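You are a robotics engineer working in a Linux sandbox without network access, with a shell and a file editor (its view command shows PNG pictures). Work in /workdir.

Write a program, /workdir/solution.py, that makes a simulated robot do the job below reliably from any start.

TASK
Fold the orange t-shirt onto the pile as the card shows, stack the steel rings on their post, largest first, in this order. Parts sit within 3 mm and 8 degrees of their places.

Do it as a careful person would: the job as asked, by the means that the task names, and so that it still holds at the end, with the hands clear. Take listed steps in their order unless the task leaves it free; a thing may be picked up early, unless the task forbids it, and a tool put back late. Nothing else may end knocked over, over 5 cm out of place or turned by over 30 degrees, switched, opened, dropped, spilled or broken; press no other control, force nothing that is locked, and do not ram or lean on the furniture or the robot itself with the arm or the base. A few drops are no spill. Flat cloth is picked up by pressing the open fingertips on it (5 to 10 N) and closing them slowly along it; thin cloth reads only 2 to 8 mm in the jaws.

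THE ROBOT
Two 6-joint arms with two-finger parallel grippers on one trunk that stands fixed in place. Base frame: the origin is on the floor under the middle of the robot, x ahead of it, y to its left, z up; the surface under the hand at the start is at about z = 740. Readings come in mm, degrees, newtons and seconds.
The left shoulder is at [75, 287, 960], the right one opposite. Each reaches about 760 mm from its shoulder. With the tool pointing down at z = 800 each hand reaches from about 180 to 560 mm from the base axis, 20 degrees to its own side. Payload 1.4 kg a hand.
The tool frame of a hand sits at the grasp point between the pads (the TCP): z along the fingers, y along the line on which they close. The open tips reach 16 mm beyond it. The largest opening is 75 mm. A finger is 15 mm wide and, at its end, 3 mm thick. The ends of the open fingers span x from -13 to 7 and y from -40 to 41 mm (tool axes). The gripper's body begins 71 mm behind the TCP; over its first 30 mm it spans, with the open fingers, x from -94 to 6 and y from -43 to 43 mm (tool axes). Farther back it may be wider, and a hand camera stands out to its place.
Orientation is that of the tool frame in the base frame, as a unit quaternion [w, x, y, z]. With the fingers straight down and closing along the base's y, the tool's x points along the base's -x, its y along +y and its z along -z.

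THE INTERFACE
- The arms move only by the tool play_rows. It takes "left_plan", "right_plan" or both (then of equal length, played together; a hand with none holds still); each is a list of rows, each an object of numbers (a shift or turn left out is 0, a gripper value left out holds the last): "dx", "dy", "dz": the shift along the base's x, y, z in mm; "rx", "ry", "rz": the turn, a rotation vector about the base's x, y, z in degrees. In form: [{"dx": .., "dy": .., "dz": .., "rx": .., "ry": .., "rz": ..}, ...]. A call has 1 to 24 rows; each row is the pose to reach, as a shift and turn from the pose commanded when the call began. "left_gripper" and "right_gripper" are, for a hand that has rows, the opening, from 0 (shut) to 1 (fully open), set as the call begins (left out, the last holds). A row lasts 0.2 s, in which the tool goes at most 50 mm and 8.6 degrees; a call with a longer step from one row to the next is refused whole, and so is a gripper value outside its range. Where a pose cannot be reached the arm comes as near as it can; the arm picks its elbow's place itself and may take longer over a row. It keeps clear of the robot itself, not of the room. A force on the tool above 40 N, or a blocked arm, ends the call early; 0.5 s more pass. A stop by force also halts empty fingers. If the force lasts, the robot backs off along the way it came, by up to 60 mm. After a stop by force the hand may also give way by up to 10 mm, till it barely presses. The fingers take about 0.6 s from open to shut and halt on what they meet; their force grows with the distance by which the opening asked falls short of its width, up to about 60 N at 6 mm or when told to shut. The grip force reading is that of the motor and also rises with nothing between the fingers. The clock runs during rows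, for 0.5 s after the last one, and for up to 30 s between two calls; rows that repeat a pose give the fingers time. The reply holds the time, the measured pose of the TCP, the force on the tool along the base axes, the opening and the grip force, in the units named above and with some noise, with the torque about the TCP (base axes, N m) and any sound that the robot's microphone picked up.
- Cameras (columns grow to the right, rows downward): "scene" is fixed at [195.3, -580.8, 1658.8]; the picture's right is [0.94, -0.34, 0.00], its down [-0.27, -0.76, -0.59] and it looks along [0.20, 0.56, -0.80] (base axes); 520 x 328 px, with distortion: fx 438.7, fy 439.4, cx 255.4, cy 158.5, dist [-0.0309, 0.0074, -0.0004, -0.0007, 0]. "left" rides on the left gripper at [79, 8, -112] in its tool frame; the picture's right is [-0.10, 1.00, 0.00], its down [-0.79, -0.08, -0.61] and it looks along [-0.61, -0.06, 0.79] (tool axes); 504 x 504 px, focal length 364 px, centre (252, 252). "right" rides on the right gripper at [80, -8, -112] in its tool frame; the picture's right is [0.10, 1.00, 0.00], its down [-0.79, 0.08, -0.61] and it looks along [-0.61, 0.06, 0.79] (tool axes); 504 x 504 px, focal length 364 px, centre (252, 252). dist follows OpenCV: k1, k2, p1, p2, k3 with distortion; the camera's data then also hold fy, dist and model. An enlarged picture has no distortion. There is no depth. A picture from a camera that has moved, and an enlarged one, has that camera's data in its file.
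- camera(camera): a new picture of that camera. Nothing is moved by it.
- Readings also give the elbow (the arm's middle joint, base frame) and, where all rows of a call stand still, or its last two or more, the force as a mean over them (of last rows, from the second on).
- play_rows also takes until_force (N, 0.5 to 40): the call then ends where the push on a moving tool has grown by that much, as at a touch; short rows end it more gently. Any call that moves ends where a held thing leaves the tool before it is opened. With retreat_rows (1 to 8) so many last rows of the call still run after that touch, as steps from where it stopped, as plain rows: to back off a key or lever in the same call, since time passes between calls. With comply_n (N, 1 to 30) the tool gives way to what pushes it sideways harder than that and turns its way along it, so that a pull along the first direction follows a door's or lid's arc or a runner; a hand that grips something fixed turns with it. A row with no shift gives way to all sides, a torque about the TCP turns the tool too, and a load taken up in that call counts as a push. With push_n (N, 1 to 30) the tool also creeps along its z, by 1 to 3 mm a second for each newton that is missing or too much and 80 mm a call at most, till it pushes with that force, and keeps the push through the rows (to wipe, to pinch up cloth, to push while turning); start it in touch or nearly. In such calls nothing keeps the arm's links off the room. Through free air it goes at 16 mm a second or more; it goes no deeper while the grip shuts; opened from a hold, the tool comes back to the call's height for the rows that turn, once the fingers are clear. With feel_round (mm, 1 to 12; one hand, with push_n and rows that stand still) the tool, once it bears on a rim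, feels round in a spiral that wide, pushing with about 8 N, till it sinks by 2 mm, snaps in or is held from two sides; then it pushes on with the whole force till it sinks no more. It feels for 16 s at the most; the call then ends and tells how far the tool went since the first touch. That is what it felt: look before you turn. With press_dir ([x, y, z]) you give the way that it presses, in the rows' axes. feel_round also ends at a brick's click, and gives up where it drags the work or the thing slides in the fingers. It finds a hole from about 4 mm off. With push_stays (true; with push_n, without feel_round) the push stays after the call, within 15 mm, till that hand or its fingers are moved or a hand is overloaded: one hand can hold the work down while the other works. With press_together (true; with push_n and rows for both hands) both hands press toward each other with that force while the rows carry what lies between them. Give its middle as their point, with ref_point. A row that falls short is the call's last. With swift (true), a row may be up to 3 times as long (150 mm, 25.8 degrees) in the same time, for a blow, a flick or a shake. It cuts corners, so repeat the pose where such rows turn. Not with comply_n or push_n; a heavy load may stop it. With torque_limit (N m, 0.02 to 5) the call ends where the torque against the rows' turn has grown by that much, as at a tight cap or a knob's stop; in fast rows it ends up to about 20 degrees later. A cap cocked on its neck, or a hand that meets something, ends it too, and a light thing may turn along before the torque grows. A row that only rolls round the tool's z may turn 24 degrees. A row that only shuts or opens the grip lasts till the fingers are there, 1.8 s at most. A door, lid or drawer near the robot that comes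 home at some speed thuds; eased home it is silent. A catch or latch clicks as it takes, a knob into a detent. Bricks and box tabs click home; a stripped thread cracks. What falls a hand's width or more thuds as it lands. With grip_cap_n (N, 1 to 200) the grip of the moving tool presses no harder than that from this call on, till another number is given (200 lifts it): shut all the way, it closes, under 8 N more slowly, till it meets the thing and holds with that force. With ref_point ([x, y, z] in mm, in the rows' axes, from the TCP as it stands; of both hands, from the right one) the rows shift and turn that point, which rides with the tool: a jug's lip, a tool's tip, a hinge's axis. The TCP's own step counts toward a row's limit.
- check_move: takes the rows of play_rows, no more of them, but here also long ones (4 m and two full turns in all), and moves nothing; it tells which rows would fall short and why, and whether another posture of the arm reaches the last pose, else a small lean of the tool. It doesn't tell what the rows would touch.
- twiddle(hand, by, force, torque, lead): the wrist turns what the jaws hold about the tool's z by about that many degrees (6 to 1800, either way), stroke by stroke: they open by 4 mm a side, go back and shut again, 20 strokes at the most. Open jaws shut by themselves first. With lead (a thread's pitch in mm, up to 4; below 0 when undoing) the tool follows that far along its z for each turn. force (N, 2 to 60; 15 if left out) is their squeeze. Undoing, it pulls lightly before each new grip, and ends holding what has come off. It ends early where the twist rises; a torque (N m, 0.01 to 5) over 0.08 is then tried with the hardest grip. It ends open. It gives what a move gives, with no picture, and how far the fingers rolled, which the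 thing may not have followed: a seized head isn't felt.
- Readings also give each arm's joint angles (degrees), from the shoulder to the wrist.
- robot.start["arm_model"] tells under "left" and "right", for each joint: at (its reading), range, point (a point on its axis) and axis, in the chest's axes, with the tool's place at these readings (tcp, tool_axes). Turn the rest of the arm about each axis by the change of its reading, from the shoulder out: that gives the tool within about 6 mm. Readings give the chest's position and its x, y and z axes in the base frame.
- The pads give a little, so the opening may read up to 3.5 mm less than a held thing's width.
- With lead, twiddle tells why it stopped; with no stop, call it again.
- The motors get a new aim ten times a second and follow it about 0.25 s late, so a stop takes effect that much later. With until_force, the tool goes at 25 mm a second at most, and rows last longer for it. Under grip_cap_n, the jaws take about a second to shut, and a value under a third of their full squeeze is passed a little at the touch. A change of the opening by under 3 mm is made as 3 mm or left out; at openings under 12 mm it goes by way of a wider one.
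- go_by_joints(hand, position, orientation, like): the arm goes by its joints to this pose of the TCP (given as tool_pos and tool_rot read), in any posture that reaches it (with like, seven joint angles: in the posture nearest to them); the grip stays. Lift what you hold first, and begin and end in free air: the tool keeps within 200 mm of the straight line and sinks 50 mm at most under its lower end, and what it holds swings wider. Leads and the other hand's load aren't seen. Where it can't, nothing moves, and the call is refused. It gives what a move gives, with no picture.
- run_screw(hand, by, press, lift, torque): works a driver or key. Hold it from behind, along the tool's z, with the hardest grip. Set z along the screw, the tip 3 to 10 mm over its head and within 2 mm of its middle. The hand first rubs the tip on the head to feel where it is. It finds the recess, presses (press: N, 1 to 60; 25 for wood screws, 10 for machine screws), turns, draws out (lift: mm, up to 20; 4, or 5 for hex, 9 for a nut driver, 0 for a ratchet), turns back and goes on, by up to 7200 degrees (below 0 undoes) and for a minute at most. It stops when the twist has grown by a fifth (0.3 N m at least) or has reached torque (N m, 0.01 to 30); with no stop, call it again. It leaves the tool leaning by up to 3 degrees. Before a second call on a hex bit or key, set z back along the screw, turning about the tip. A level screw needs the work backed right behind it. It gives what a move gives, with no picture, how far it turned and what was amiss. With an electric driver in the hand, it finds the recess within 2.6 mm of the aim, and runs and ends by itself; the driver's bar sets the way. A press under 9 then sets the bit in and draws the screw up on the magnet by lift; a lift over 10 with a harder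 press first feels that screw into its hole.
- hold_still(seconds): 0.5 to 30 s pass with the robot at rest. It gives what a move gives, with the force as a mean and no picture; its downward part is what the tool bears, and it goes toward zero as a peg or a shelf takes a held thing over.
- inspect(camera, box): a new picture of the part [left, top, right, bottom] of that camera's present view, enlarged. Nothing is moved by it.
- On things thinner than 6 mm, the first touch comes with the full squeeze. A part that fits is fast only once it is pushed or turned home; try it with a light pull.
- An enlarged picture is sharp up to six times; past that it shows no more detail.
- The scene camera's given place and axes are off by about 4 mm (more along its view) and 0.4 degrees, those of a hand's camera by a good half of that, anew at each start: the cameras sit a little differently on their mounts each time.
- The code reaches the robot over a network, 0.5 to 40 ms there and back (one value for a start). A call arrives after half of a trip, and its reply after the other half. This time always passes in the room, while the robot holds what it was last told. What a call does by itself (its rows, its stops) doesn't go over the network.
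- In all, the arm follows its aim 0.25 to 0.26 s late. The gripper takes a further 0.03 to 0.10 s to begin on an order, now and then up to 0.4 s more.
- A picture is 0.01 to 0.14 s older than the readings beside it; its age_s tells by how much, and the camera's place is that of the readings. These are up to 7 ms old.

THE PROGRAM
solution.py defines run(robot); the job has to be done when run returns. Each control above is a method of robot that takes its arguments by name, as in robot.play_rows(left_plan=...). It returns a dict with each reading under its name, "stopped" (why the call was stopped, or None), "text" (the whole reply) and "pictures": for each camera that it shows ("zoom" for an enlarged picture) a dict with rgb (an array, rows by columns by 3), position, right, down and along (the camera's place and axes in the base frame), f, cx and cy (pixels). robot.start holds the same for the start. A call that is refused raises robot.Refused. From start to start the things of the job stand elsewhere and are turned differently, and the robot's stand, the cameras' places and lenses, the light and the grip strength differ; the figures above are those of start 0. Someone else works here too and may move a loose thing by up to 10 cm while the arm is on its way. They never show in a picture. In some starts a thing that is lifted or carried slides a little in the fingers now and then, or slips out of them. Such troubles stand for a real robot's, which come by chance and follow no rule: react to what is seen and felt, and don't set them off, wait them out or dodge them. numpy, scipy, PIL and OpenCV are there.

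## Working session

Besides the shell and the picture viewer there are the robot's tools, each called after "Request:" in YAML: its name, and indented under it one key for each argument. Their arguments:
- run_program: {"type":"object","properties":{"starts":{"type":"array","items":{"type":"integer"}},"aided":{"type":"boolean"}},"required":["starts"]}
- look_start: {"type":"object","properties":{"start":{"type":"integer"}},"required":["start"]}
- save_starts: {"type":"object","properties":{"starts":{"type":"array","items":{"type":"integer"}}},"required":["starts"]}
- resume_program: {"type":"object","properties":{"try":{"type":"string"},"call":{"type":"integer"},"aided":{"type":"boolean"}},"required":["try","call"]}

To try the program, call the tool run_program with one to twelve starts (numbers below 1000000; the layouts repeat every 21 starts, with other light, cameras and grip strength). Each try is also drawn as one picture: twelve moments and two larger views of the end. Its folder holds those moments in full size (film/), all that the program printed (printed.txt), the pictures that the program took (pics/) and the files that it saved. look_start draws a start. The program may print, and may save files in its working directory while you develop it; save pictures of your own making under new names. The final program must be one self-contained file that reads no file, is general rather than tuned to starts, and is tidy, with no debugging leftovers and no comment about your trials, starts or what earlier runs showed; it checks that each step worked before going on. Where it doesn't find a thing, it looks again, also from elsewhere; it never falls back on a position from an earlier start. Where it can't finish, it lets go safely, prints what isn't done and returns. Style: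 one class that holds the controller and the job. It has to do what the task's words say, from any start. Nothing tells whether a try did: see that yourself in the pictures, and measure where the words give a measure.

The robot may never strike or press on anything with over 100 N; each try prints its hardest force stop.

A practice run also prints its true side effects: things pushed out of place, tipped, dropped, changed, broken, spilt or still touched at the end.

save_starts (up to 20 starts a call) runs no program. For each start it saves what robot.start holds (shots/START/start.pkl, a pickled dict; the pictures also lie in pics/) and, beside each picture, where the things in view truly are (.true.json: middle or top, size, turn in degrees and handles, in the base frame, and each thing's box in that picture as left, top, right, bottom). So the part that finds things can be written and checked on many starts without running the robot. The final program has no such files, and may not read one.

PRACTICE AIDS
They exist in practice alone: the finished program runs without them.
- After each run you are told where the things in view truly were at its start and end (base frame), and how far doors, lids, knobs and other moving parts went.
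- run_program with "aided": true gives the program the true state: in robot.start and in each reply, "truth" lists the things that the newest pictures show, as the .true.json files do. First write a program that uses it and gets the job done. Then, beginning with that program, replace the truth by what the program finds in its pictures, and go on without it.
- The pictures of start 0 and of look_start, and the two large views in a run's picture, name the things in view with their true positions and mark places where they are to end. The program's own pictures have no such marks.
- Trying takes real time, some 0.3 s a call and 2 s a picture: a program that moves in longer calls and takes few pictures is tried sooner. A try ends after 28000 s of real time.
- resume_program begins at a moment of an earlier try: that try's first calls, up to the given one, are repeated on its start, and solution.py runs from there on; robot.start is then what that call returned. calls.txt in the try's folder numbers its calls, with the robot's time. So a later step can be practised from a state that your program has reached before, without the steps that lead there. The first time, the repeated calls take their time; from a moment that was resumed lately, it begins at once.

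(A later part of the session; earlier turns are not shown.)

```bash
cd /workdir; cut -c1-330 runs/032_start1/log.txt
```

```text
-92 -25 240 every row is in reach
-92 -25 200 every row is in reach
-92 -25 170 right hand would fall short: row 6 (row 6: the arm would meet the robot's body; short by 8.0 mm and 0.0 degrees; no clear posture reaches the last pose from here; it does with the tool turned by [-12.0, 9.0, 0.0] degrees about the base axes)
-92 -25 130 right hand would fall short: row 5, 6 (row 5: the arm would meet the robot's body; short by 4.0 mm and 0.0 degrees; no clear posture reaches the last pose from here; it does with the tool turned by [-12.0, 9.0, 0.0] degrees about the base axes)
-92 -12 240 every row is in reach
-92 -12 200 every row is in reach
-92 -12 170 every row is in reach
-92 -12 130 every row is in reach
-92 0 240 every row is in reach
-92 0 200 every row is in reach
-92 0 170 every row is in reach
-92 0 130 every row is in reach
-92 10 240 every row is in reach
-92 10 200 every row is in reach
-92 10 170 every row is in reach
-92 10 130 every row is in reach
-175 -25 240 every row is in reach
-175 -25 200 right hand would fall short: row 5, 6 (row 5: the arm would meet the robot's body; short by 14.0 mm and 0.0 degrees; no clear posture reaches the last pose from here; it does with the tool turned by [-14.0, 0.0, -6.0] degrees about the base axes)
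-175 -25 170 right hand would fall short: row 3, 4, 5, 6 (row 3: the arm would meet the robot's body; short by 4.0 mm and 0.0 degrees; no clear posture reaches the last pose from here)
-175 -25 130 right hand would fall short: row 3, 4, 5, 6 (row 3: the arm would meet the robot's body; short by 4.0 mm and 0.0 degrees; no clear posture reaches the last pose from here)
-175 -12 240 every row is in reach
-175 -12 200 every row is in reach
-175 -12 170 right hand would fall short: row 5, 6 (row 5: the arm would meet the robot's body; short by 14.0 mm and 0.0 degrees; no clear posture reaches the last pose from here; it does with the tool turned by [-3.0, 27.0, 12.0] degrees about the base axes)
-175 -12 130 right hand would fall short: row 4, 5, 6 (row 4: the arm would meet the robot's body; short by 5.0 mm and 0.0 degrees; no clear posture reaches the last pose from here; it does with the tool turned by [-29.0, 0.0, -6.0] degrees about the base axes)
-175 0 240 every row is in reach
-175 0 200 every row is in reach
-175 0 170 right hand would fall short: row 6 (row 6: the arm would meet the robot's body; short by 10.0 mm and 0.0 degrees; no clear posture reaches the last pose from here; it does with the tool turned by [-11.0, 10.0, 4.0] degrees about the base axes)
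-175 0 130 right hand would fall short: row 6 (row 6: the arm would meet the robot's body; short by 18.0 mm and 0.0 degrees; no clear posture reaches the last pose from here; it does with the tool turned by [-11.0, 10.0, 4.0] degrees about the base axes)
-175 10 240 every row is in reach
-175 10 200 every row is in reach
-175 10 170 every row is in reach
-175 10 130 every row is in reach
-255 -25 240 every row is in reach
-255 -25 200 right hand would fall short: row 5, 6 (row 5: the arm would meet the robot's body; short by 16.0 mm and 3.0 degrees; no clear posture reaches the last pose from here)
-255 -25 170 right hand would fall short: row 3, 4, 5, 6 (row 3: the arm would meet the robot's body; short by 9.0 mm and 1.0 degrees; no clear posture reaches the last pose from here; it does with the tool turned by [-4.0, 29.0, 6.0] degrees about the base axes)
-255 -25 130 right hand would fall short: row 2, 3, 4, 5, 6 (row 2: the arm would meet the robot's body; short by 10.0 mm and 0.0 degrees; no clear posture reaches the last pose from here)
-255 -12 240 every row is in reach
-255 -12 200 right hand would fall short: row 6 (row 6: the arm would meet the robot's body; short by 4.0 mm and 2.0 degrees; no clear posture reaches the last pose from here)
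-255 -12 170 right hand would fall short: row 5, 6 (row 5: the arm would meet the robot's body; short by 16.0 mm and 1.0 degrees; no clear posture reaches the last pose from here; it does with the tool turned by [-2.0, 29.0, 7.0] degrees about the base axes)
-255 -12 130 right hand would fall short: row 4, 5, 6 (row 4: the arm would meet the robot's body; short by 17.0 mm and 0.0 degrees; no clear posture reaches the last pose from here)
-255 0 240 every row is in reach
-255 0 200 every row is in reach
-255 0 170 right hand would fall short: row 6 (row 6: the arm would meet the robot's body; short by 6.0 mm and 0.0 degrees; no clear posture reaches the last pose from here; it does with the tool turned by [-11.0, 10.0, 3.0] degrees about the base axes)
-255 0 130 right hand would fall short: row 5, 6 (row 5: the arm would meet the robot's body; short by 9.0 mm and 0.0 degrees; no clear posture reaches the last pose from here; it does with the tool turned by [0.0, 28.0, 10.0] degrees about the base axes)
-255 10 240 every row is in reach
-255 10 200 every row is in reach
-255 10 170 every row is in reach
-255 10 130 right hand would fall short: row 6 (row 6: the arm would meet the robot's body; short by 7.0 mm and 0.0 degrees; no clear posture reaches the last pose from here; it does with the tool turned by [-10.0, 10.0, 5.0] degrees about the base axes)
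```

```bash
cd /workdir && cat src/00_head.py src/10_motion.py
```

```text
"""Folds the t-shirt onto the pile, then stacks the rings on their post."""
import cv2
import numpy as np
from scipy.optimize import least_squares
from scipy.spatial.transform import Rotation

HANDS = ('left', 'right')
SIDE = {'left': 1, 'right': -1}
JOINTS = [0, 1, 3, 4, 5, 6]
ROW = ('dx', 'dy', 'dz', 'rx', 'ry', 'rz')
TABLE = 740.0
OPEN = 75.0
TIP = np.array([-3.0, 0.0, 16.0])
TCP = FREE = np.zeros(3)
UP = np.array([0.0, 0.0, 1.0])
STIFFNESS = np.array([1400, 1400, 1400, 170, 170, 170])
SLIDING = 0.4
EVEN = (1.0, 1.0, 2.0)
LEVEL = (2.5, 0.6, 2.0)

HALF_SHIRT = np.array([[0, 0], [0, 166.5], [265, 166.5], [249, 205], [343, 257], [411, 144],
                       [438, 68], [450, 54], [440, 36], [435, 18], [434, 0]])
SHIRT = np.vstack([HALF_SHIRT, (HALF_SHIRT * [1, -1])[-2:0:-1]])
LENGTH, CUFF, SLANT = 450.0, np.array([296.0, 231.0]), 29.0
STRIP, GRIP_IN = np.array([440.0, 180.0]), 25.0
BOX = np.array([[-0.5, -0.5], [-0.5, 0.5], [0.5, 0.5], [0.5, -0.5]])
PILE, PILE_TOP, PRINT_BACK = np.array([220.0, 180.0]), TABLE + 42, 12.0

RINGS = (58.0, 49.0, 40.0, 31.0)
HOLE, THICK = 12.0, 12.0
PLATE, PLATE_TOP, POST = 63.6, TABLE + 8, 63.5
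TALL, CARRY = TABLE + 80, TABLE + 120
LEANS = (0, 14, 22, 30, 38, 46, 52)
CLOSE_UP = (85, 0, 420, 335)


def vec(*values):
    return np.array(values, float)


def unit(v):
    return np.asarray(v, float) / np.linalg.norm(v)


def turn(degrees):
    """Rotation matrix of a rotation vector given in degrees."""
    return cv2.Rodrigues(np.radians(np.asarray(degrees, float)))[0]


def turn_of(matrix):
    return np.degrees(Rotation.from_matrix(matrix).as_rotvec())


def attitude(yaw, tilt=0.0, pitch=0.0):
    """Tool pointing down, pitched about its closing line, tilted along it, then yawed."""
    return turn([0, 0, yaw]) @ turn([tilt, 0, 0]) @ turn([0, -pitch, 0]) @ np.diag([-1.0, 1, -1])


def heading(v):
    return np.degrees(np.arctan2(v[1], v[0]))


def flat(v):
    return vec(v[0], v[1], 0)


def apart(a, b):
    """Distance as seen from above."""
    return np.linalg.norm(a[..., :2] - b[..., :2], axis=-1)


class Unfinished(Exception):
    pass


class Job:
    def __init__(self, robot):
        self.robot = robot
        self.state = dict(robot.start)
        chest = vec(*robot.start['chest position'])
        self.arms = {}
        for hand in HANDS:
            m = robot.start['arm_model'][hand]
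            self.arms[hand] = dict(
                at=np.array(m['at'])[JOINTS], range=np.array(m['range'], float)[JOINTS],
                points=np.array(m['point'])[JOINTS] + chest,
                axes=np.array([unit(m['axis'][i]) for i in JOINTS]), tcp=m['tcp'] + chest,
                rot=Rotation.from_matrix(np.array(m['tool_axes']).T).as_matrix())
        self.sent = {hand: self.joints(hand) for hand in HANDS}
        self.goal = {hand: self.joints(hand) for hand in HANDS}
        self.lag = {hand: vec(0.38, 1.1, 0.55, 1.0, 0.85, 0.85) for hand in HANDS}
        self.load = {hand: FREE for hand in HANDS}
        self.drag = {hand: 0.0 for hand in HANDS}
        self.loose, self.missed = [], []
        self.bend = 35
        self.skew = self.shirt = self.pile = self.perch = self.plate = self.post = None

    # ------------------------------------------------------------------- arms

    def call(self, name, **arguments):
        reply = getattr(self.robot, name)(**arguments)
        self.state.update(reply)
        return reply

    def joints(self, hand):
        """The joint readings, made to agree with the steadier reading of the tool's place."""
        q = np.array(self.state[hand + '_joint angles'], float)[JOINTS]
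        tcp, _, points, axes = self.chain(hand, q)
        jac = np.radians(np.cross(axes, tcp - points).T)
        return q + np.linalg.solve(jac.T @ jac + np.eye(6), jac.T @ (self.state[hand + '_tool_pos'] - tcp))

    def opening(self, hand):
        return self.state[hand + '_opening']

    def chain(self, hand, q):
        """TCP, tool axes, and a point on and the direction of every joint axis."""
        arm = self.arms[hand]
        rot, shift, points, axes = np.eye(3), np.zeros(3), [], []
        for point, axis, angle in zip(arm['points'], arm['axes'], q - arm['at']):
            points.append(rot @ point + shift)
            axes.append(rot @ axis)
            step = turn(axis * angle)
            shift = shift + rot @ (point - step @ point)
            rot = rot @ step
        return rot @ arm['tcp'] + shift, rot @ arm['rot'], np.array(points), np.array(axes)

    def pose(self, hand, q=None, point=TIP):
        tcp, rot = self.chain(hand, self.joints(hand) if q is None else q)[:2]
        return tcp + rot @ point, rot

    def aim(self, hand, point=TIP):
        return self.pose(hand, self.goal[hand], point)

    def bearing(self, hand, place):
        return heading(place - self.arms[hand]['points'][0])

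    def solve(self, hand, place, rot, q, point=TIP, give=EVEN):
        """Joints that put a point of the tool at a place, as nearly in the attitude as they can.

        give weighs a miss about the tool's x, y and z."""
        low, high = (self.arms[hand]['range'] + [3, -3]).T
        low[2], low[4], high[4] = self.bend, 18, 162
        q = np.clip(q, low, high)
        weight = 12 * np.array(give)[:, None] * rot.T
        for _ in range(60):
            tcp, now, points, axes = self.chain(hand, q)
            at = tcp + now @ point
            miss = np.r_[place - at, weight @ cv2.Rodrigues(rot @ now.T)[0].ravel()]
            jac = np.vstack([np.cross(axes, at - points).T, weight @ axes.T])
            free = np.ones(6, bool)
            for _ in range(3):
                j = jac * free
                step = np.degrees(np.linalg.solve(j.T @ j + 4 * np.eye(6), j.T @ miss))
                stuck = ((q <= low) & (step < 0)) | ((q >= high) & (step > 0))
                if not stuck.any():
                    break
                free &= ~stuck
            size = np.abs(step).max()
            q = np.clip(q + step * min(1, 12 / max(size, 1e-9)), low, high)
            if size < 0.01:
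                break
        return q

    def reach(self, hand, place, rot, point=TIP, give=EVEN):
        """Joints for a pose, sought from the arm's plain posture."""
        bearing = self.bearing(hand, place)
        roll = (heading(rot[:, 1]) - 90 - bearing + 180) % 360 - 180
        seed = vec(-SIDE[hand] * bearing, 30, 85, 60, 90, SIDE[hand] * np.clip(roll, -110, 110))
        return self.solve(hand, place, rot, seed, point, give)

    def can_reach(self, hand, place, rot, bend=36):
        """Whether the hand gets to a pose with its elbow still bent by this much."""
        q = self.reach(hand, place, rot)
        at, now = self.pose(hand, q)
        return q[2] > bend and max(np.linalg.norm(at - place), np.linalg.norm(turn_of(now @ rot.T))) < 1

    @staticmethod
    def friction(q):
        """How far each joint's command must lead for it to move down, and up."""
        lift = max(q[1], -10)
        return (-vec(0.35, 0.65 + 0.024 * lift, 1.0, 1.05, 0.85, 0.9),
                vec(0.35, 0.9 + 0.008 * lift, 0.75, 1.05, 0.85, 0.9))

    def sag(self, hand, q, force):
        """How far each soft joint's command must lead for the fingertips to push with a force."""
        tcp, rot, points, axes = self.chain(hand, q)
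        return np.cross(axes, tcp + rot @ TIP - points) @ force / STIFFNESS

    def shift(self, hand, start, end):
        """The row that takes the tool from one set of joints to another."""
        (a, ra), (b, rb) = self.chain(hand, start)[:2], self.chain(hand, end)[:2]
        return np.r_[b - a, turn_of(rb @ ra.T)]

    def split(self, start, end):
        """Joint commands from one to another, for each hand, in steps that a row can take."""
        moves = [self.shift(hand, start[hand], end[hand]) for hand in end]
        if all(np.linalg.norm(m[:3]) < 49 and np.linalg.norm(m[3:]) < 8.4 for m in moves):
            return [end]
        middle = {hand: (start[hand] + end[hand]) / 2 for hand in end}
        return self.split(start, middle) + self.split(middle, end)

    def send(self, rows, width=None):
        """Plays joint commands, a list for each hand. False if the call was stopped."""
        steps = [self.sent]
        for step in zip(*rows.values()):
            steps += self.split(steps[-1], dict(zip(rows, step)))
        grips = {} if width is None else {
            hand + '_gripper': float(np.clip(width / OPEN, 0, 1)) for hand in rows}
        for first in range(1, len(steps), 24):
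            part = steps[first:first + 24]
            plans = {hand + '_plan': [dict(zip(ROW, map(float, self.shift(hand, self.sent[hand], step[hand]))))
                                      for step in part] for hand in rows}
            reply = self.call('play_rows', **plans, **grips)
            self.sent = dict(self.sent, **part[-1])
            if reply['stopped'] or 'hand out of reach' in reply['text']:
                for hand in rows:
                    q = self.goal[hand] = self.joints(hand)
                    self.load[hand] = FREE
                    self.sent[hand] = q if reply['stopped'] else q + np.clip(self.sent[hand] - q, *self.friction(q))
                return False
        return True

    def drive(self, goals, width=None, hold=0, force=FREE):
        """Moves through joint goals, leading each joint by its friction and by its share of a force."""
        rows = {}
        for hand, way in goals.items():
            q = self.joints(hand)
            lead, rows[hand] = self.sent[hand] - q - self.sag(hand, q, self.load[hand]), []
            low, high = (self.arms[hand]['range'] + [0.3, -0.3]).T
            push = force - self.drag[hand] * (force[2] < 0) * UP
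            for goal in way:
                lead = np.clip(lead + 8 * (goal - q), *self.friction(goal))
                rows[hand].append(np.clip(goal + lead + self.sag(hand, goal, push), low, high))
                q = goal
            rows[hand] += rows[hand][-1:] * hold
            self.goal[hand], self.load[hand] = way[-1], push
        return self.send(rows, width)

    def follow(self, paths, width=None, hold=0, point=TIP, give=EVEN, force=FREE):
        """Takes a point of each tool through its list of poses, one to a row."""
        goals = {}
        for hand, poses in paths.items():
            q, goals[hand] = self.goal[hand], []
            for place, rot in poses:
                q = self.solve(hand, place, rot, q, point, give)
                goals[hand].append(q)
        return self.drive(goals, width, hold, force)

    def move(self, targets, width=None, pace=40, point=TIP, **options):
        """Straight to a pose for each hand; an attitude of None keeps the present one."""
        ends = {}
        for hand, (place, rot) in targets.items():
            start, now = self.aim(hand, point)
            ends[hand] = start, now, place - start, turn_of((now if rot is None else rot) @ now.T)
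        n = int(np.ceil(max(max(np.linalg.norm(way) / pace, np.linalg.norm(swing) / 7.5, 1)
                            for _, _, way, swing in ends.values())))
        paths = {hand: [(start + way * k / n, turn(swing * k / n) @ now) for k in range(1, n + 1)]
                 for hand, (start, now, way, swing) in ends.items()}
        return self.follow(paths, width, point=point, **options)

    def move_by(self, hands, way, width=None, **options):
        return self.move({hand: (self.aim(hand)[0] + way, None) for hand in hands}, width, **options)

    def travel(self, targets, width=None, hold=0, point=TIP, give=EVEN):
        """Goes through free air by the joints, never sinking below the lower end of the way."""
        ends = {hand: (self.goal[hand], self.reach(hand, place, rot, point, give))
                for hand, (place, rot) in targets.items()}
        n = int(np.ceil(max(max(np.linalg.norm(self.shift(hand, a, b)[:3]) / 40,
                                np.abs(b - a).max() / 7, 1) for hand, (a, b) in ends.items())))
        goals = {hand: [] for hand in ends}
        for hand, (start, end) in ends.items():
            low, high = self.pose(hand, start)[0][2], self.pose(hand, end)[0][2]
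            for k in range(1, n):
                q = start + (end - start) * k / n
                at, now = self.pose(hand, q)
                at[2] = low + (high - low) * k / n
                goals[hand].append(self.solve(hand, at, now, q))
            goals[hand].append(end)
        self.drive(goals, width, hold)
        astray = [hand for hand, (_, end) in ends.items()
                  if np.linalg.norm(self.shift(hand, self.joints(hand), end)[:3]) > 12]
        for hand in astray:
            self.sent[hand] = self.sent[hand] - self.goal[hand] + self.joints(hand)
        return not astray or self.drive({hand: [ends[hand][1]] for hand in astray}, width, hold)

    def alight(self, hands):
        """Backs off and comes down to the goal again.

        Each joint then arrives from the same side every time, and stops short by a known lag."""
        rows, sides = {}, {}
        for hand in hands:
            goal, (place, rot) = self.goal[hand], self.aim(hand)
            up = self.solve(hand, place + 28 * UP, rot, goal) - goal
            sides[hand] = np.where(up < -0.01, -1, 1)
            back = sides[hand] * np.maximum(np.abs(up), (2, 6.3, 5, 5, 4.2, 4.2))
            rows[hand] = [goal - sides[hand] * self.lag[hand] + back * k / 3 for k in (3, 3, 2, 1, 0, 0)]
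        done = self.send(rows)
        for hand in hands:
            seen = sides[hand] * (self.joints(hand) - self.sent[hand])
            self.lag[hand] += 0.7 * np.clip(seen - self.lag[hand], -0.8, 0.8) * done
        return done

    def miss(self, hand):
        """How far the fingertips are from their goal."""
        return self.pose(hand)[0] - self.aim(hand)[0]

    def settle(self, hands, within=2.0, tries=2):
        """Corrects, in free air, what the soft joints have left of the last move."""
        for _ in range(tries):
            off = [hand for hand in hands if np.linalg.norm(self.miss(hand)) > within]
            if not off or not self.alight(off):
                break

    def nudge(self, hand, way, pace=5):
        """Goes on from where the tool has got to, with the joints' lag left as it is."""
        q, (place, rot) = self.joints(hand), self.pose(hand)
        n = int(np.ceil(np.linalg.norm(way) / pace + 1e-6))
        goals = [self.solve(hand, place + way * min(k / n, 1), rot, q) for k in range(1, n + 2)]
        self.goal[hand] = goals[-1]
        return self.send({hand: [self.sent[hand] + goal - q for goal in goals]})

    def grip(self, hands, width, rows=1):
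        return self.send({hand: [self.sent[hand]] * rows for hand in hands}, width)

    def rise(self, hand, height=CARRY):
        """Goes straight up to a height, if it is lower."""
        if self.aim(hand)[0][2] < height - 5:
            self.move({hand: (flat(self.aim(hand)[0]) + height * UP, None)}, pace=25)

    def park(self, hand):
        place = vec(270, 330 * SIDE[hand], 960)
        if np.linalg.norm(self.aim(hand)[0] - place) > 20:
            self.travel({hand: (place, attitude(0))})

    def at_level(self, hand, place):
        """A place, raised or lowered to where the fingertips are."""
        return flat(place) + self.pose(hand)[0][2] * UP

    def touch_down(self, targets, force, give=EVEN):
        """Lowers the fingertips onto a surface about here, till they bear on it with about this force."""
        self.follow({hand: [(place + height * UP, rot) for height in (20, 12, 6)]
                     for hand, (place, rot) in targets.items()}, give=give)
        targets = dict(targets)
        for _ in range(8):
            done = self.follow({hand: [(self.at_level(hand, place) - depth * UP, rot) for depth in (1, 3)]
                                for hand, (place, rot) in targets.items()}, hold=1, give=give, force=-force * UP)
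            if not done:
                break
            for hand, (place, _) in list(targets.items()):
                felt, yields = self.state[hand + '_force'][2], (apart(place, self.arms[hand]['points'][0]) / 283) ** 2
                halted = 3 - self.miss(hand)[2] < 0.45 * (3 + force * yields)
                if halted and felt < force / 2 and self.drag[hand] < 6:
                    self.drag[hand] += 2
                elif halted or felt > force + 7:
                    del targets[hand]
            if not targets:
                break
        return done
```

```bash
cd /workdir && cat src/35_fold.py
```

```text
    # ---------------------------------------------------------- folding

    def overview(self, y):
        """A picture of the table's left side from high up, with the left hand's camera."""
        self.travel({'left': (vec(375, y, 1045), turn([0, -10, 0]) @ attitude(90, 0, -27))}, 0, hold=1, point=TCP)
        self.settle(['left'], 4, 1)
        return self.corrected(self.look('left'), *self.skew)

    def scene(self):
        rows, columns = self.robot.start['pictures']['scene']['rgb'].shape[:2]
        return self.look('scene', (0, 0, columns, rows))

    def find_shirt(self):
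        """Finds the spread shirt, and from its known shape how the left camera truly sits."""
        self.travel({hand: (vec(200, 520 * SIDE[hand], 1000), attitude(50 * SIDE[hand])) for hand in HANDS}, 0)
        scene = self.scene()
        rough, score = self.locate(scene, SHIRT, TABLE + 3)
        self.skew = np.zeros((2, 3))
        view = self.overview(rough[1] / 2 + 125 if score > 0.3 else 250)
        pose, score = self.locate(view, SHIRT, TABLE + 3)
        if score < 0.4:
            raise Unfinished('the spread shirt was not found')
        views = [view, scene] if apart(pose, rough) < 60 else [view]
        self.shirt, self.skew = self.fit_outline(views, SHIRT, TABLE + 3, [pose, rough])
        left, right = self.cuff(1), self.cuff(-1)
        if left is None or right is None:
            raise Unfinished('the sleeves were not found')
        yaw = heading(left - right) - 90
        pose = self.ahead(vec(*(left + right)[:2] / 2, yaw), -CUFF[0])
        self.shirt, self.skew = self.fit_outline([view], SHIRT, TABLE + 3, [self.shirt], known=pose)
        return right

    def over(self, place):
        """A picture of the pile from high up, with the right hand's camera."""
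        self.park('left')
        self.travel({'right': (flat(place) + (-10, -85, 1010), turn([0, -10, 0]) @ attitude(-90, 0, -33))},
                    0, hold=1, point=TCP)
        return self.look('right')

    def find_pile(self):
        """Finds the pile by its print, and notes the place from which it is seen well."""
        for y in (-175, -265, -85, -175):
            self.perch = self.print_in(self.over(vec(290, y)), PILE_TOP)
            seen = None if self.perch is None else self.print_in(self.over(self.perch), PILE_TOP)
            if seen is not None:
                self.pile = self.ahead(seen, PRINT_BACK)
                return self.park('right')
        raise Unfinished('the pile was not found')

    def over_cuff(self, side, share=0.0):
        """The left hand's attitude across a cuff, as it has turned with a share of the fold."""
        along = self.frame(self.shirt)[1][:, 0]
        return turn(along * side * -25 * share) @ attitude(self.shirt[2] + side * SLANT * (1 - 2 * share))

    def cuff(self, side):
        """Takes the left hand over a cuff, and gives the middle of its edge as seen from there."""
        (origin, axes), rot, spot = self.frame(self.shirt), self.over_cuff(side), CUFF * (1, side)
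        place = origin + axes[:, :2] @ spot + side * -17 * rot[:, 1]
        if apart(self.aim('left')[0], place) > 40:
            self.rise('left', TABLE + 85)
            self.travel({'left': (place + 85 * UP, rot)}, 30, give=LEVEL)
        self.move({'left': (place + 26 * UP, rot)}, 30, pace=20, hold=1, give=LEVEL)
        self.settle(['left'], 4, 1)
        return self.fit_part(self.look('left'), SHIRT, self.shirt, spot)

    def follow_shirt(self):
        view = self.overview(self.shirt[1] / 2 + 125)
        self.shirt = self.fit_outline([view], SHIRT, TABLE + 3, [self.shirt], 30)[0]
        return view

    def measure(self, pose, size, height, aside):
        """Pose and size of the folded shirt that lies about here, and its rim."""
        view = self.overview(pose[1] + aside)
        points = self.ground(view, self.rim(view), TABLE + height)
        points = points[(points[:, 1] > self.pile[1] + 135) & (points[:, 0] < 715) & (points[:, 0] > 140)]
        if len(points) < 200:
            raise Unfinished('the shirt was lost from sight')
        return *self.fit_box(points, pose[2], size), points

    def pinch(self, hands, width, slide, force, steps):
        """Shuts the jaws, which bear on the cloth, in steps while the hands slide on by so much."""
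        starts = {hand: self.aim(hand) for hand in hands}
        for share in np.linspace(0, 1, steps + 1)[1:]:
            self.follow({hand: [(self.at_level(hand, place + slide * share) + (slide[2] / steps - 1) * UP, rot)]
                         for hand, (place, rot) in starts.items()}, width * (1 - share), int(share),
                        give=LEVEL, force=force * (SLIDING * unit(flat(slide)) - UP))
        if max(self.opening(hand) for hand in hands) > 14:
            self.grip(hands, 0, 2)
        return [hand for hand in hands if self.opening(hand) > 1.4]

    def fold_side(self, side, cuff):
        """Pinches a cuff and lays it on the shirt's middle, so that the whole side folds in with it."""
        hand, width, (origin, axes) = 'left', 30, self.frame(self.shirt)
        along, out, level = axes[:, 0], side * axes[:, 1], 21 + 3 * side
        beyond = side * self.over_cuff(side)[:, 1]
        self.touch_down({hand: (cuff - beyond * (2 + width / 2) + 2 * UP, self.over_cuff(side))}, 5, LEVEL)
        if not self.pinch([hand], width, -beyond * width / 2, 5, 2):
            self.let_go([hand], FREE, width)
            return False
        start = cuff - beyond * (2 + width)
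        ahead, aside = CUFF - (2 + width) * vec(beyond @ along, beyond @ out)
        end, path = origin + (ahead + 8) * along + (STRIP[1] + 15 - aside) * out, []
        for share in np.linspace(0, 1, 16)[1:]:
            rise, way = np.sin(np.pi * share), (1 - np.cos(np.pi * share)) / 2
            path.append((start + (end - start) * way - 20 * rise ** 2 * along
                         + (2 + (level - 2) * way + 47 * rise) * UP, self.over_cuff(side, share)))
        self.follow({hand: path}, give=LEVEL)
        held = self.opening(hand) > 0.8
        self.let_go([hand], 22 * side * self.over_cuff(side, 1)[:, 1] + 6 * UP, 28)
        return held

    def let_go(self, hands, back, width):
        """Opens the jaws, draws them back out of the cloth, and lifts them."""
        self.grip(hands, width)
        ways = [back / 2, back + 6 * UP, back + 22 * UP, back + 45 * UP, back + 75 * UP]
        self.follow({hand: [(self.aim(hand)[0] + way, self.aim(hand)[1]) for way in ways] for hand in hands},
                    give=(1.2, 1.2, 2))

    def shove(self, hand, yaw, start, end, spin=0.0, force=8):
        """Slides and spins the cloth under a hand's open fingertips."""
        self.travel({hand: (start + 90 * UP, attitude(yaw))}, OPEN, give=LEVEL)
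        self.move({hand: (start + 45 * UP, attitude(yaw))}, pace=25, give=LEVEL)
        self.touch_down({hand: (start + 5 * UP, attitude(yaw))}, force, LEVEL)
        count = int(max(abs(spin) / 8, apart(start, end) / 14)) + 1
        path = [(self.at_level(hand, start + (end - start) * share) - UP, attitude(yaw + spin * share))
                for share in np.linspace(0, 1, count + 1)[1:]]
        drag = SLIDING * flat(end - start) / max(apart(start, end), abs(spin) * 0.65, 1)
        self.follow({hand: path}, hold=1, give=LEVEL, force=force * (drag - UP))
        self.move({hand: (flat(self.pose(hand)[0]) + (start[2] + 90) * UP, None)}, pace=30, give=LEVEL)

    def slide(self, start, end, spin=0.0, force=8):
        """Shoves the shirt on the table with the left hand."""
        yaw = (self.bearing('left', start) + self.bearing('left', end) - spin) / 2
        self.shove('left', yaw if abs(spin) > 45 else max(yaw - 70, -90 - spin / 2), start, end, spin, force)

    def pair(self, pose, ahead, height, spread, tilt=0.0, pitch=29.0):
        """Poses for both hands side by side, their jaws closing along a frame's x."""
        origin, axes = self.frame(pose)
        return {hand: (origin + axes @ place, axes @ turn([0, lean, 0]) @ attitude(-90 * SIDE[hand], 0, back))
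                for hand, *place, lean, back in zip(HANDS, *np.broadcast_arrays(ahead, spread, height, tilt, pitch))}

    def carry(self, pairs, **options):
        return self.follow({hand: [pair[hand] for pair in pairs] for hand in HANDS}, give=LEVEL, **options)

    def corner(self, hand, edge, half, level, facing=1):
        """Where this hand should hold the end of a cloth that lies about at a frame: along and across it."""
        view, (origin, axes), flip = self.look(hand), self.frame(edge), vec(facing, SIDE[hand])
        along, across = np.arange(-55, 125), np.arange(half + 55, half - 75, -1)
        points = np.dstack(np.meshgrid(along * flip[0], across * flip[1], level + 4, indexing='ij'))
        cloth = self.sample(self.cloth(view), self.project(view, origin + points @ axes.T)) > 0.5
        if not 0.1 < cloth.mean() < 0.9:
            return vec(0, half - GRIP_IN) * flip
        cloth[-1], cloth[:, -1] = True, True
        ends, sides = along[cloth.argmax(0)], across[cloth.argmax(1)]
        end = np.clip(np.percentile(ends[:-1], 20), -55, 55)
        side = max(np.median(sides[abs(along - end - 48) < 18]) - GRIP_IN, across[-12])
        return vec(min(np.median(ends[abs(across - side) < 10]), end + 25), side) * flip

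    def take_edge(self, edge, half, facing, width, tilt, inside, force, slide):
        """Takes an end of the cloth by its corners; the outer finger of each hand gathers it.

        Gives where the hands hold it, along and across, and at what level they have met the table."""
        cos, sin = np.cos(np.radians(tilt)), np.sin(np.radians(tilt))
        spots, hands = {hand: vec(0, SIDE[hand] * (half - GRIP_IN), 4) for hand in HANDS}, HANDS

        def poses(height):
            ends, sides, levels = np.transpose(list(spots.values()))
            both = self.pair(edge, ends + facing * (inside + width / 2 * cos), levels + height + width / 2 * sin,
                             sides, -facing * tilt)
            return {hand: both[hand] for hand in hands}

        for hand, target in poses(91).items():
            self.travel({hand: target}, width, give=LEVEL)
        for _ in range(3):
            self.move(poses(34), width, pace=20, hold=1, give=LEVEL)
            self.settle(hands, 4, 1)
            for hand in hands:
                spots[hand][:2] = self.corner(hand, edge, half, spots[hand][2], facing)
            for last in (False, True):
                done, astray = self.touch_down(poses(0), force, LEVEL), 0
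                for hand in hands if done else ():
                    tip = self.pose(hand)[0]
                    spots[hand][2] = np.clip(tip[2] - TABLE - width / 2 * sin - 2, -6, 16)
                    if not last:
                        spots[hand][1] = self.corner(hand, edge, half, spots[hand][2], facing)[1]
                        astray = max(astray, abs(spots[hand][1] - self.local(edge, tip)[1]))
                if last or done and astray < 8:
                    break
                self.move(poses(36), pace=12, give=LEVEL)
            way = self.frame(edge)[1] @ vec(facing * cos, 0, -0.6 * sin) * width / 2 * slide
            holding = self.pinch(hands, width, way, force, int(width / 16))
            hands = [hand for hand in hands if hand not in holding]
            if not hands:
                return np.transpose([self.local(edge, self.pose(hand)[0]).tolist() + [spots[hand][2]] for hand in HANDS])
            self.grip(hands, width + 6)
            self.move_by(hands, 30 * UP, pace=15, give=LEVEL)
            width += 6
        self.let_go(HANDS, FREE, width)
        return None

    def fold_hem(self, hem, half):
        """Lifts the hem, which draws the collar within reach, and lays it on the shoulders."""
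        held = self.take_edge(hem, half, 1, 38, 3, -2, 4, 0.6)
        if held is None:
            return False
        (ends, sides, levels), lift, start = held, 280, 46
        spread = sides + (2, -2)
        self.carry([self.pair(hem, ends + (start - ends) * share, levels + 3 + lift * share, spread, -25 * share)
                    for share in np.linspace(0, 1, 11)[1:]])
        shoulders, leaf = LENGTH - 196, 154
        end = shoulders - self.o['short'] + vec(-3, 3)
        spine = end - leaf
        path = [self.pair(hem, start + (spine - start) * share, levels + lift + (leaf - lift) * share, spread, -25)
                for share in (0.25, 0.5, 0.75, 1)]
        path += [self.pair(hem, spine + leaf * np.sin(angle), levels + 22 + (leaf - 22) * np.cos(angle) ** 1.5,
                           spread, -25) for angle in np.linspace(0, 0.9, 8)[1:]]
        self.carry(path + [self.pair(hem, end - 30, levels + 62, spread, -25)], hold=1)
        ends, sides = np.transpose([self.corner(hand, self.ahead(hem, shoulders), half, level, -1)
                                    for hand, level in zip(HANDS, levels)])
        spread = sides.mean() + vec(0.5, -0.5) * np.clip(np.ptp(sides), np.ptp(spread) - 2, np.ptp(spread) + 6)
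        ends = end + ends.mean() + np.clip(ends - ends.mean(), -4, 4)
        self.carry([self.pair(hem, ends - back, levels + height, spread, -25)
                    for back, height in ((20, 54), (10, 44), (3, 35), (0, 29))])
        self.let_go(HANDS, 8 * UP - 10 * self.frame(hem)[1][:, 0], 34)
        return True

    def over_pile(self, ahead, height, spread, tilt):
        """Poses for both hands over the pile."""
        return self.pair(self.pile, ahead, height, spread, tilt, vec(np.interp(self.pile[1], (-230, -130), (42, 30)), 29))

    def turn_over(self, collar, length, half):
        """Hangs the packet from its shoulders, with the hem pinched to them, and lays it on the pile."""
        o = self.o
        width, tilt, inside, low = o['bite'], o['tilt'], -3, o['low']
        held = self.take_edge(collar, half, 1, width, tilt, inside, 4, o['slide'])
        if held is None:
            return False
        (ends, sides, levels), taken = held, inside + width
        hang, spread, start = length - taken, sides + (2, -2), taken + 40
        self.carry([self.pair(collar, ends + 3 * k, levels + 6 + 22 * k, spread, -tilt) for k in (1, 2, 3)], hold=1)
        self.carry([self.pair(collar, ends + 9 + (start - 9 - ends) * share, 76 + hang * share, spread,
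                              -tilt + (tilt - 25) * share) for share in np.linspace(0, 1, 10)[1:]])
        spread = spread - spread.mean()
        near, end = -100, 106 - taken
        here, there = self.ahead(collar, start), self.ahead(self.pile, near)
        pitch = vec(np.interp(self.pile[1], (-230, -130), (42, 30)), 29)
        self.carry([self.pair(here + (there - here) * share, 0, hang + 76, spread, -25, 29 + (pitch - 29) * share)
                    for share in (1 - np.cos(np.linspace(0, np.pi, 19)[1:])) / 2], hold=3)
        path = [self.over_pile(near, height, spread, -25) for height in np.linspace(hang + 76, hang + 32, 5)[1:]]
        path += [self.over_pile(end + (near - end) * rest ** 1.6, 42 + low + (hang - 10 - low) * rest ** 1.15, spread,
                                o['lean'] - (25 + o['lean']) * rest) for rest in np.linspace(1, 0, 19)[1:]]
        self.carry(path)
        self.let_go(HANDS, 10 * UP + 25 * self.frame(self.pile)[1][:, 0], 60)
        return True

    def square_up(self):
        """Shoves the laid shirt till its print lies where that of the one below it does."""
        for tried in range(3):
            seen = self.print_in(self.over(self.perch), PILE_TOP + 20)
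            if seen is None:
                return False
            packet = self.ahead(seen, PRINT_BACK - 4)
            spin = self.pile[2] - packet[2]
            if apart(packet, self.pile) < 7 and abs(spin) < 3 or tried == 2:
                return True
            self.shove('right', -spin / 2, *(flat(pose) + (PILE_TOP + 12) * UP for pose in (packet, self.pile)),
                       spin, self.o['force'])

    def ahead(self, pose, distance):
        return pose + distance * vec(*self.frame(pose)[1][:2, 0], 0)

    def fold_sides(self):
        cuff = self.find_shirt()
        for side in (-1, 1):
            for _ in range(4):
                if cuff is not None and self.fold_side(side, cuff):
                    break
                cuff = self.cuff(side)
            else:
                raise Unfinished('a sleeve could not be folded in')
            if side < 0:
                self.follow_shirt()
            cuff = None

    def fold_shirt(self):
        self.bend, o = 52, self.o
        self.find_pile()
        self.fold_sides()
        strip, size, _ = self.measure(self.ahead(self.shirt, LENGTH / 2), STRIP, 5, 5)
        hem = self.ahead(strip, -size[0] / 2)
        way = vec(235 - hem[0], max(-75, min(140 - hem[1], 0)), 0)
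        press = self.frame(self.ahead(hem, 228))[0]
        self.slide(press, press + way)
        strip, size, _ = self.measure(strip + way, STRIP, 5, 5)
        self.fold_hem(self.ahead(strip, -size[0] / 2), size[1] / 2)
        self.park('right')
        packet, size, _ = self.measure(strip, PILE, 10, 35)
        for tried in range(3):
            spin = -1.15 * packet[2] if tried else -194 - packet[2]
            place = vec(405, 200, TABLE)
            if tried and abs(packet[2]) < 12 and abs(packet[0] - 395) < 35:
                break
            self.slide(self.frame(packet)[0], place, spin, 10)
            packet, size, rim = self.measure(flat(place), PILE, 10, 35)
        ends = np.percentile(self.local(packet, rim)[:, 0], (2, 95)) + (10, 0)
        self.turn_over(self.ahead(packet, ends[0]), ends[1] - ends[0], size[1] / 2)
        self.square_up()
        self.bend = 35
```

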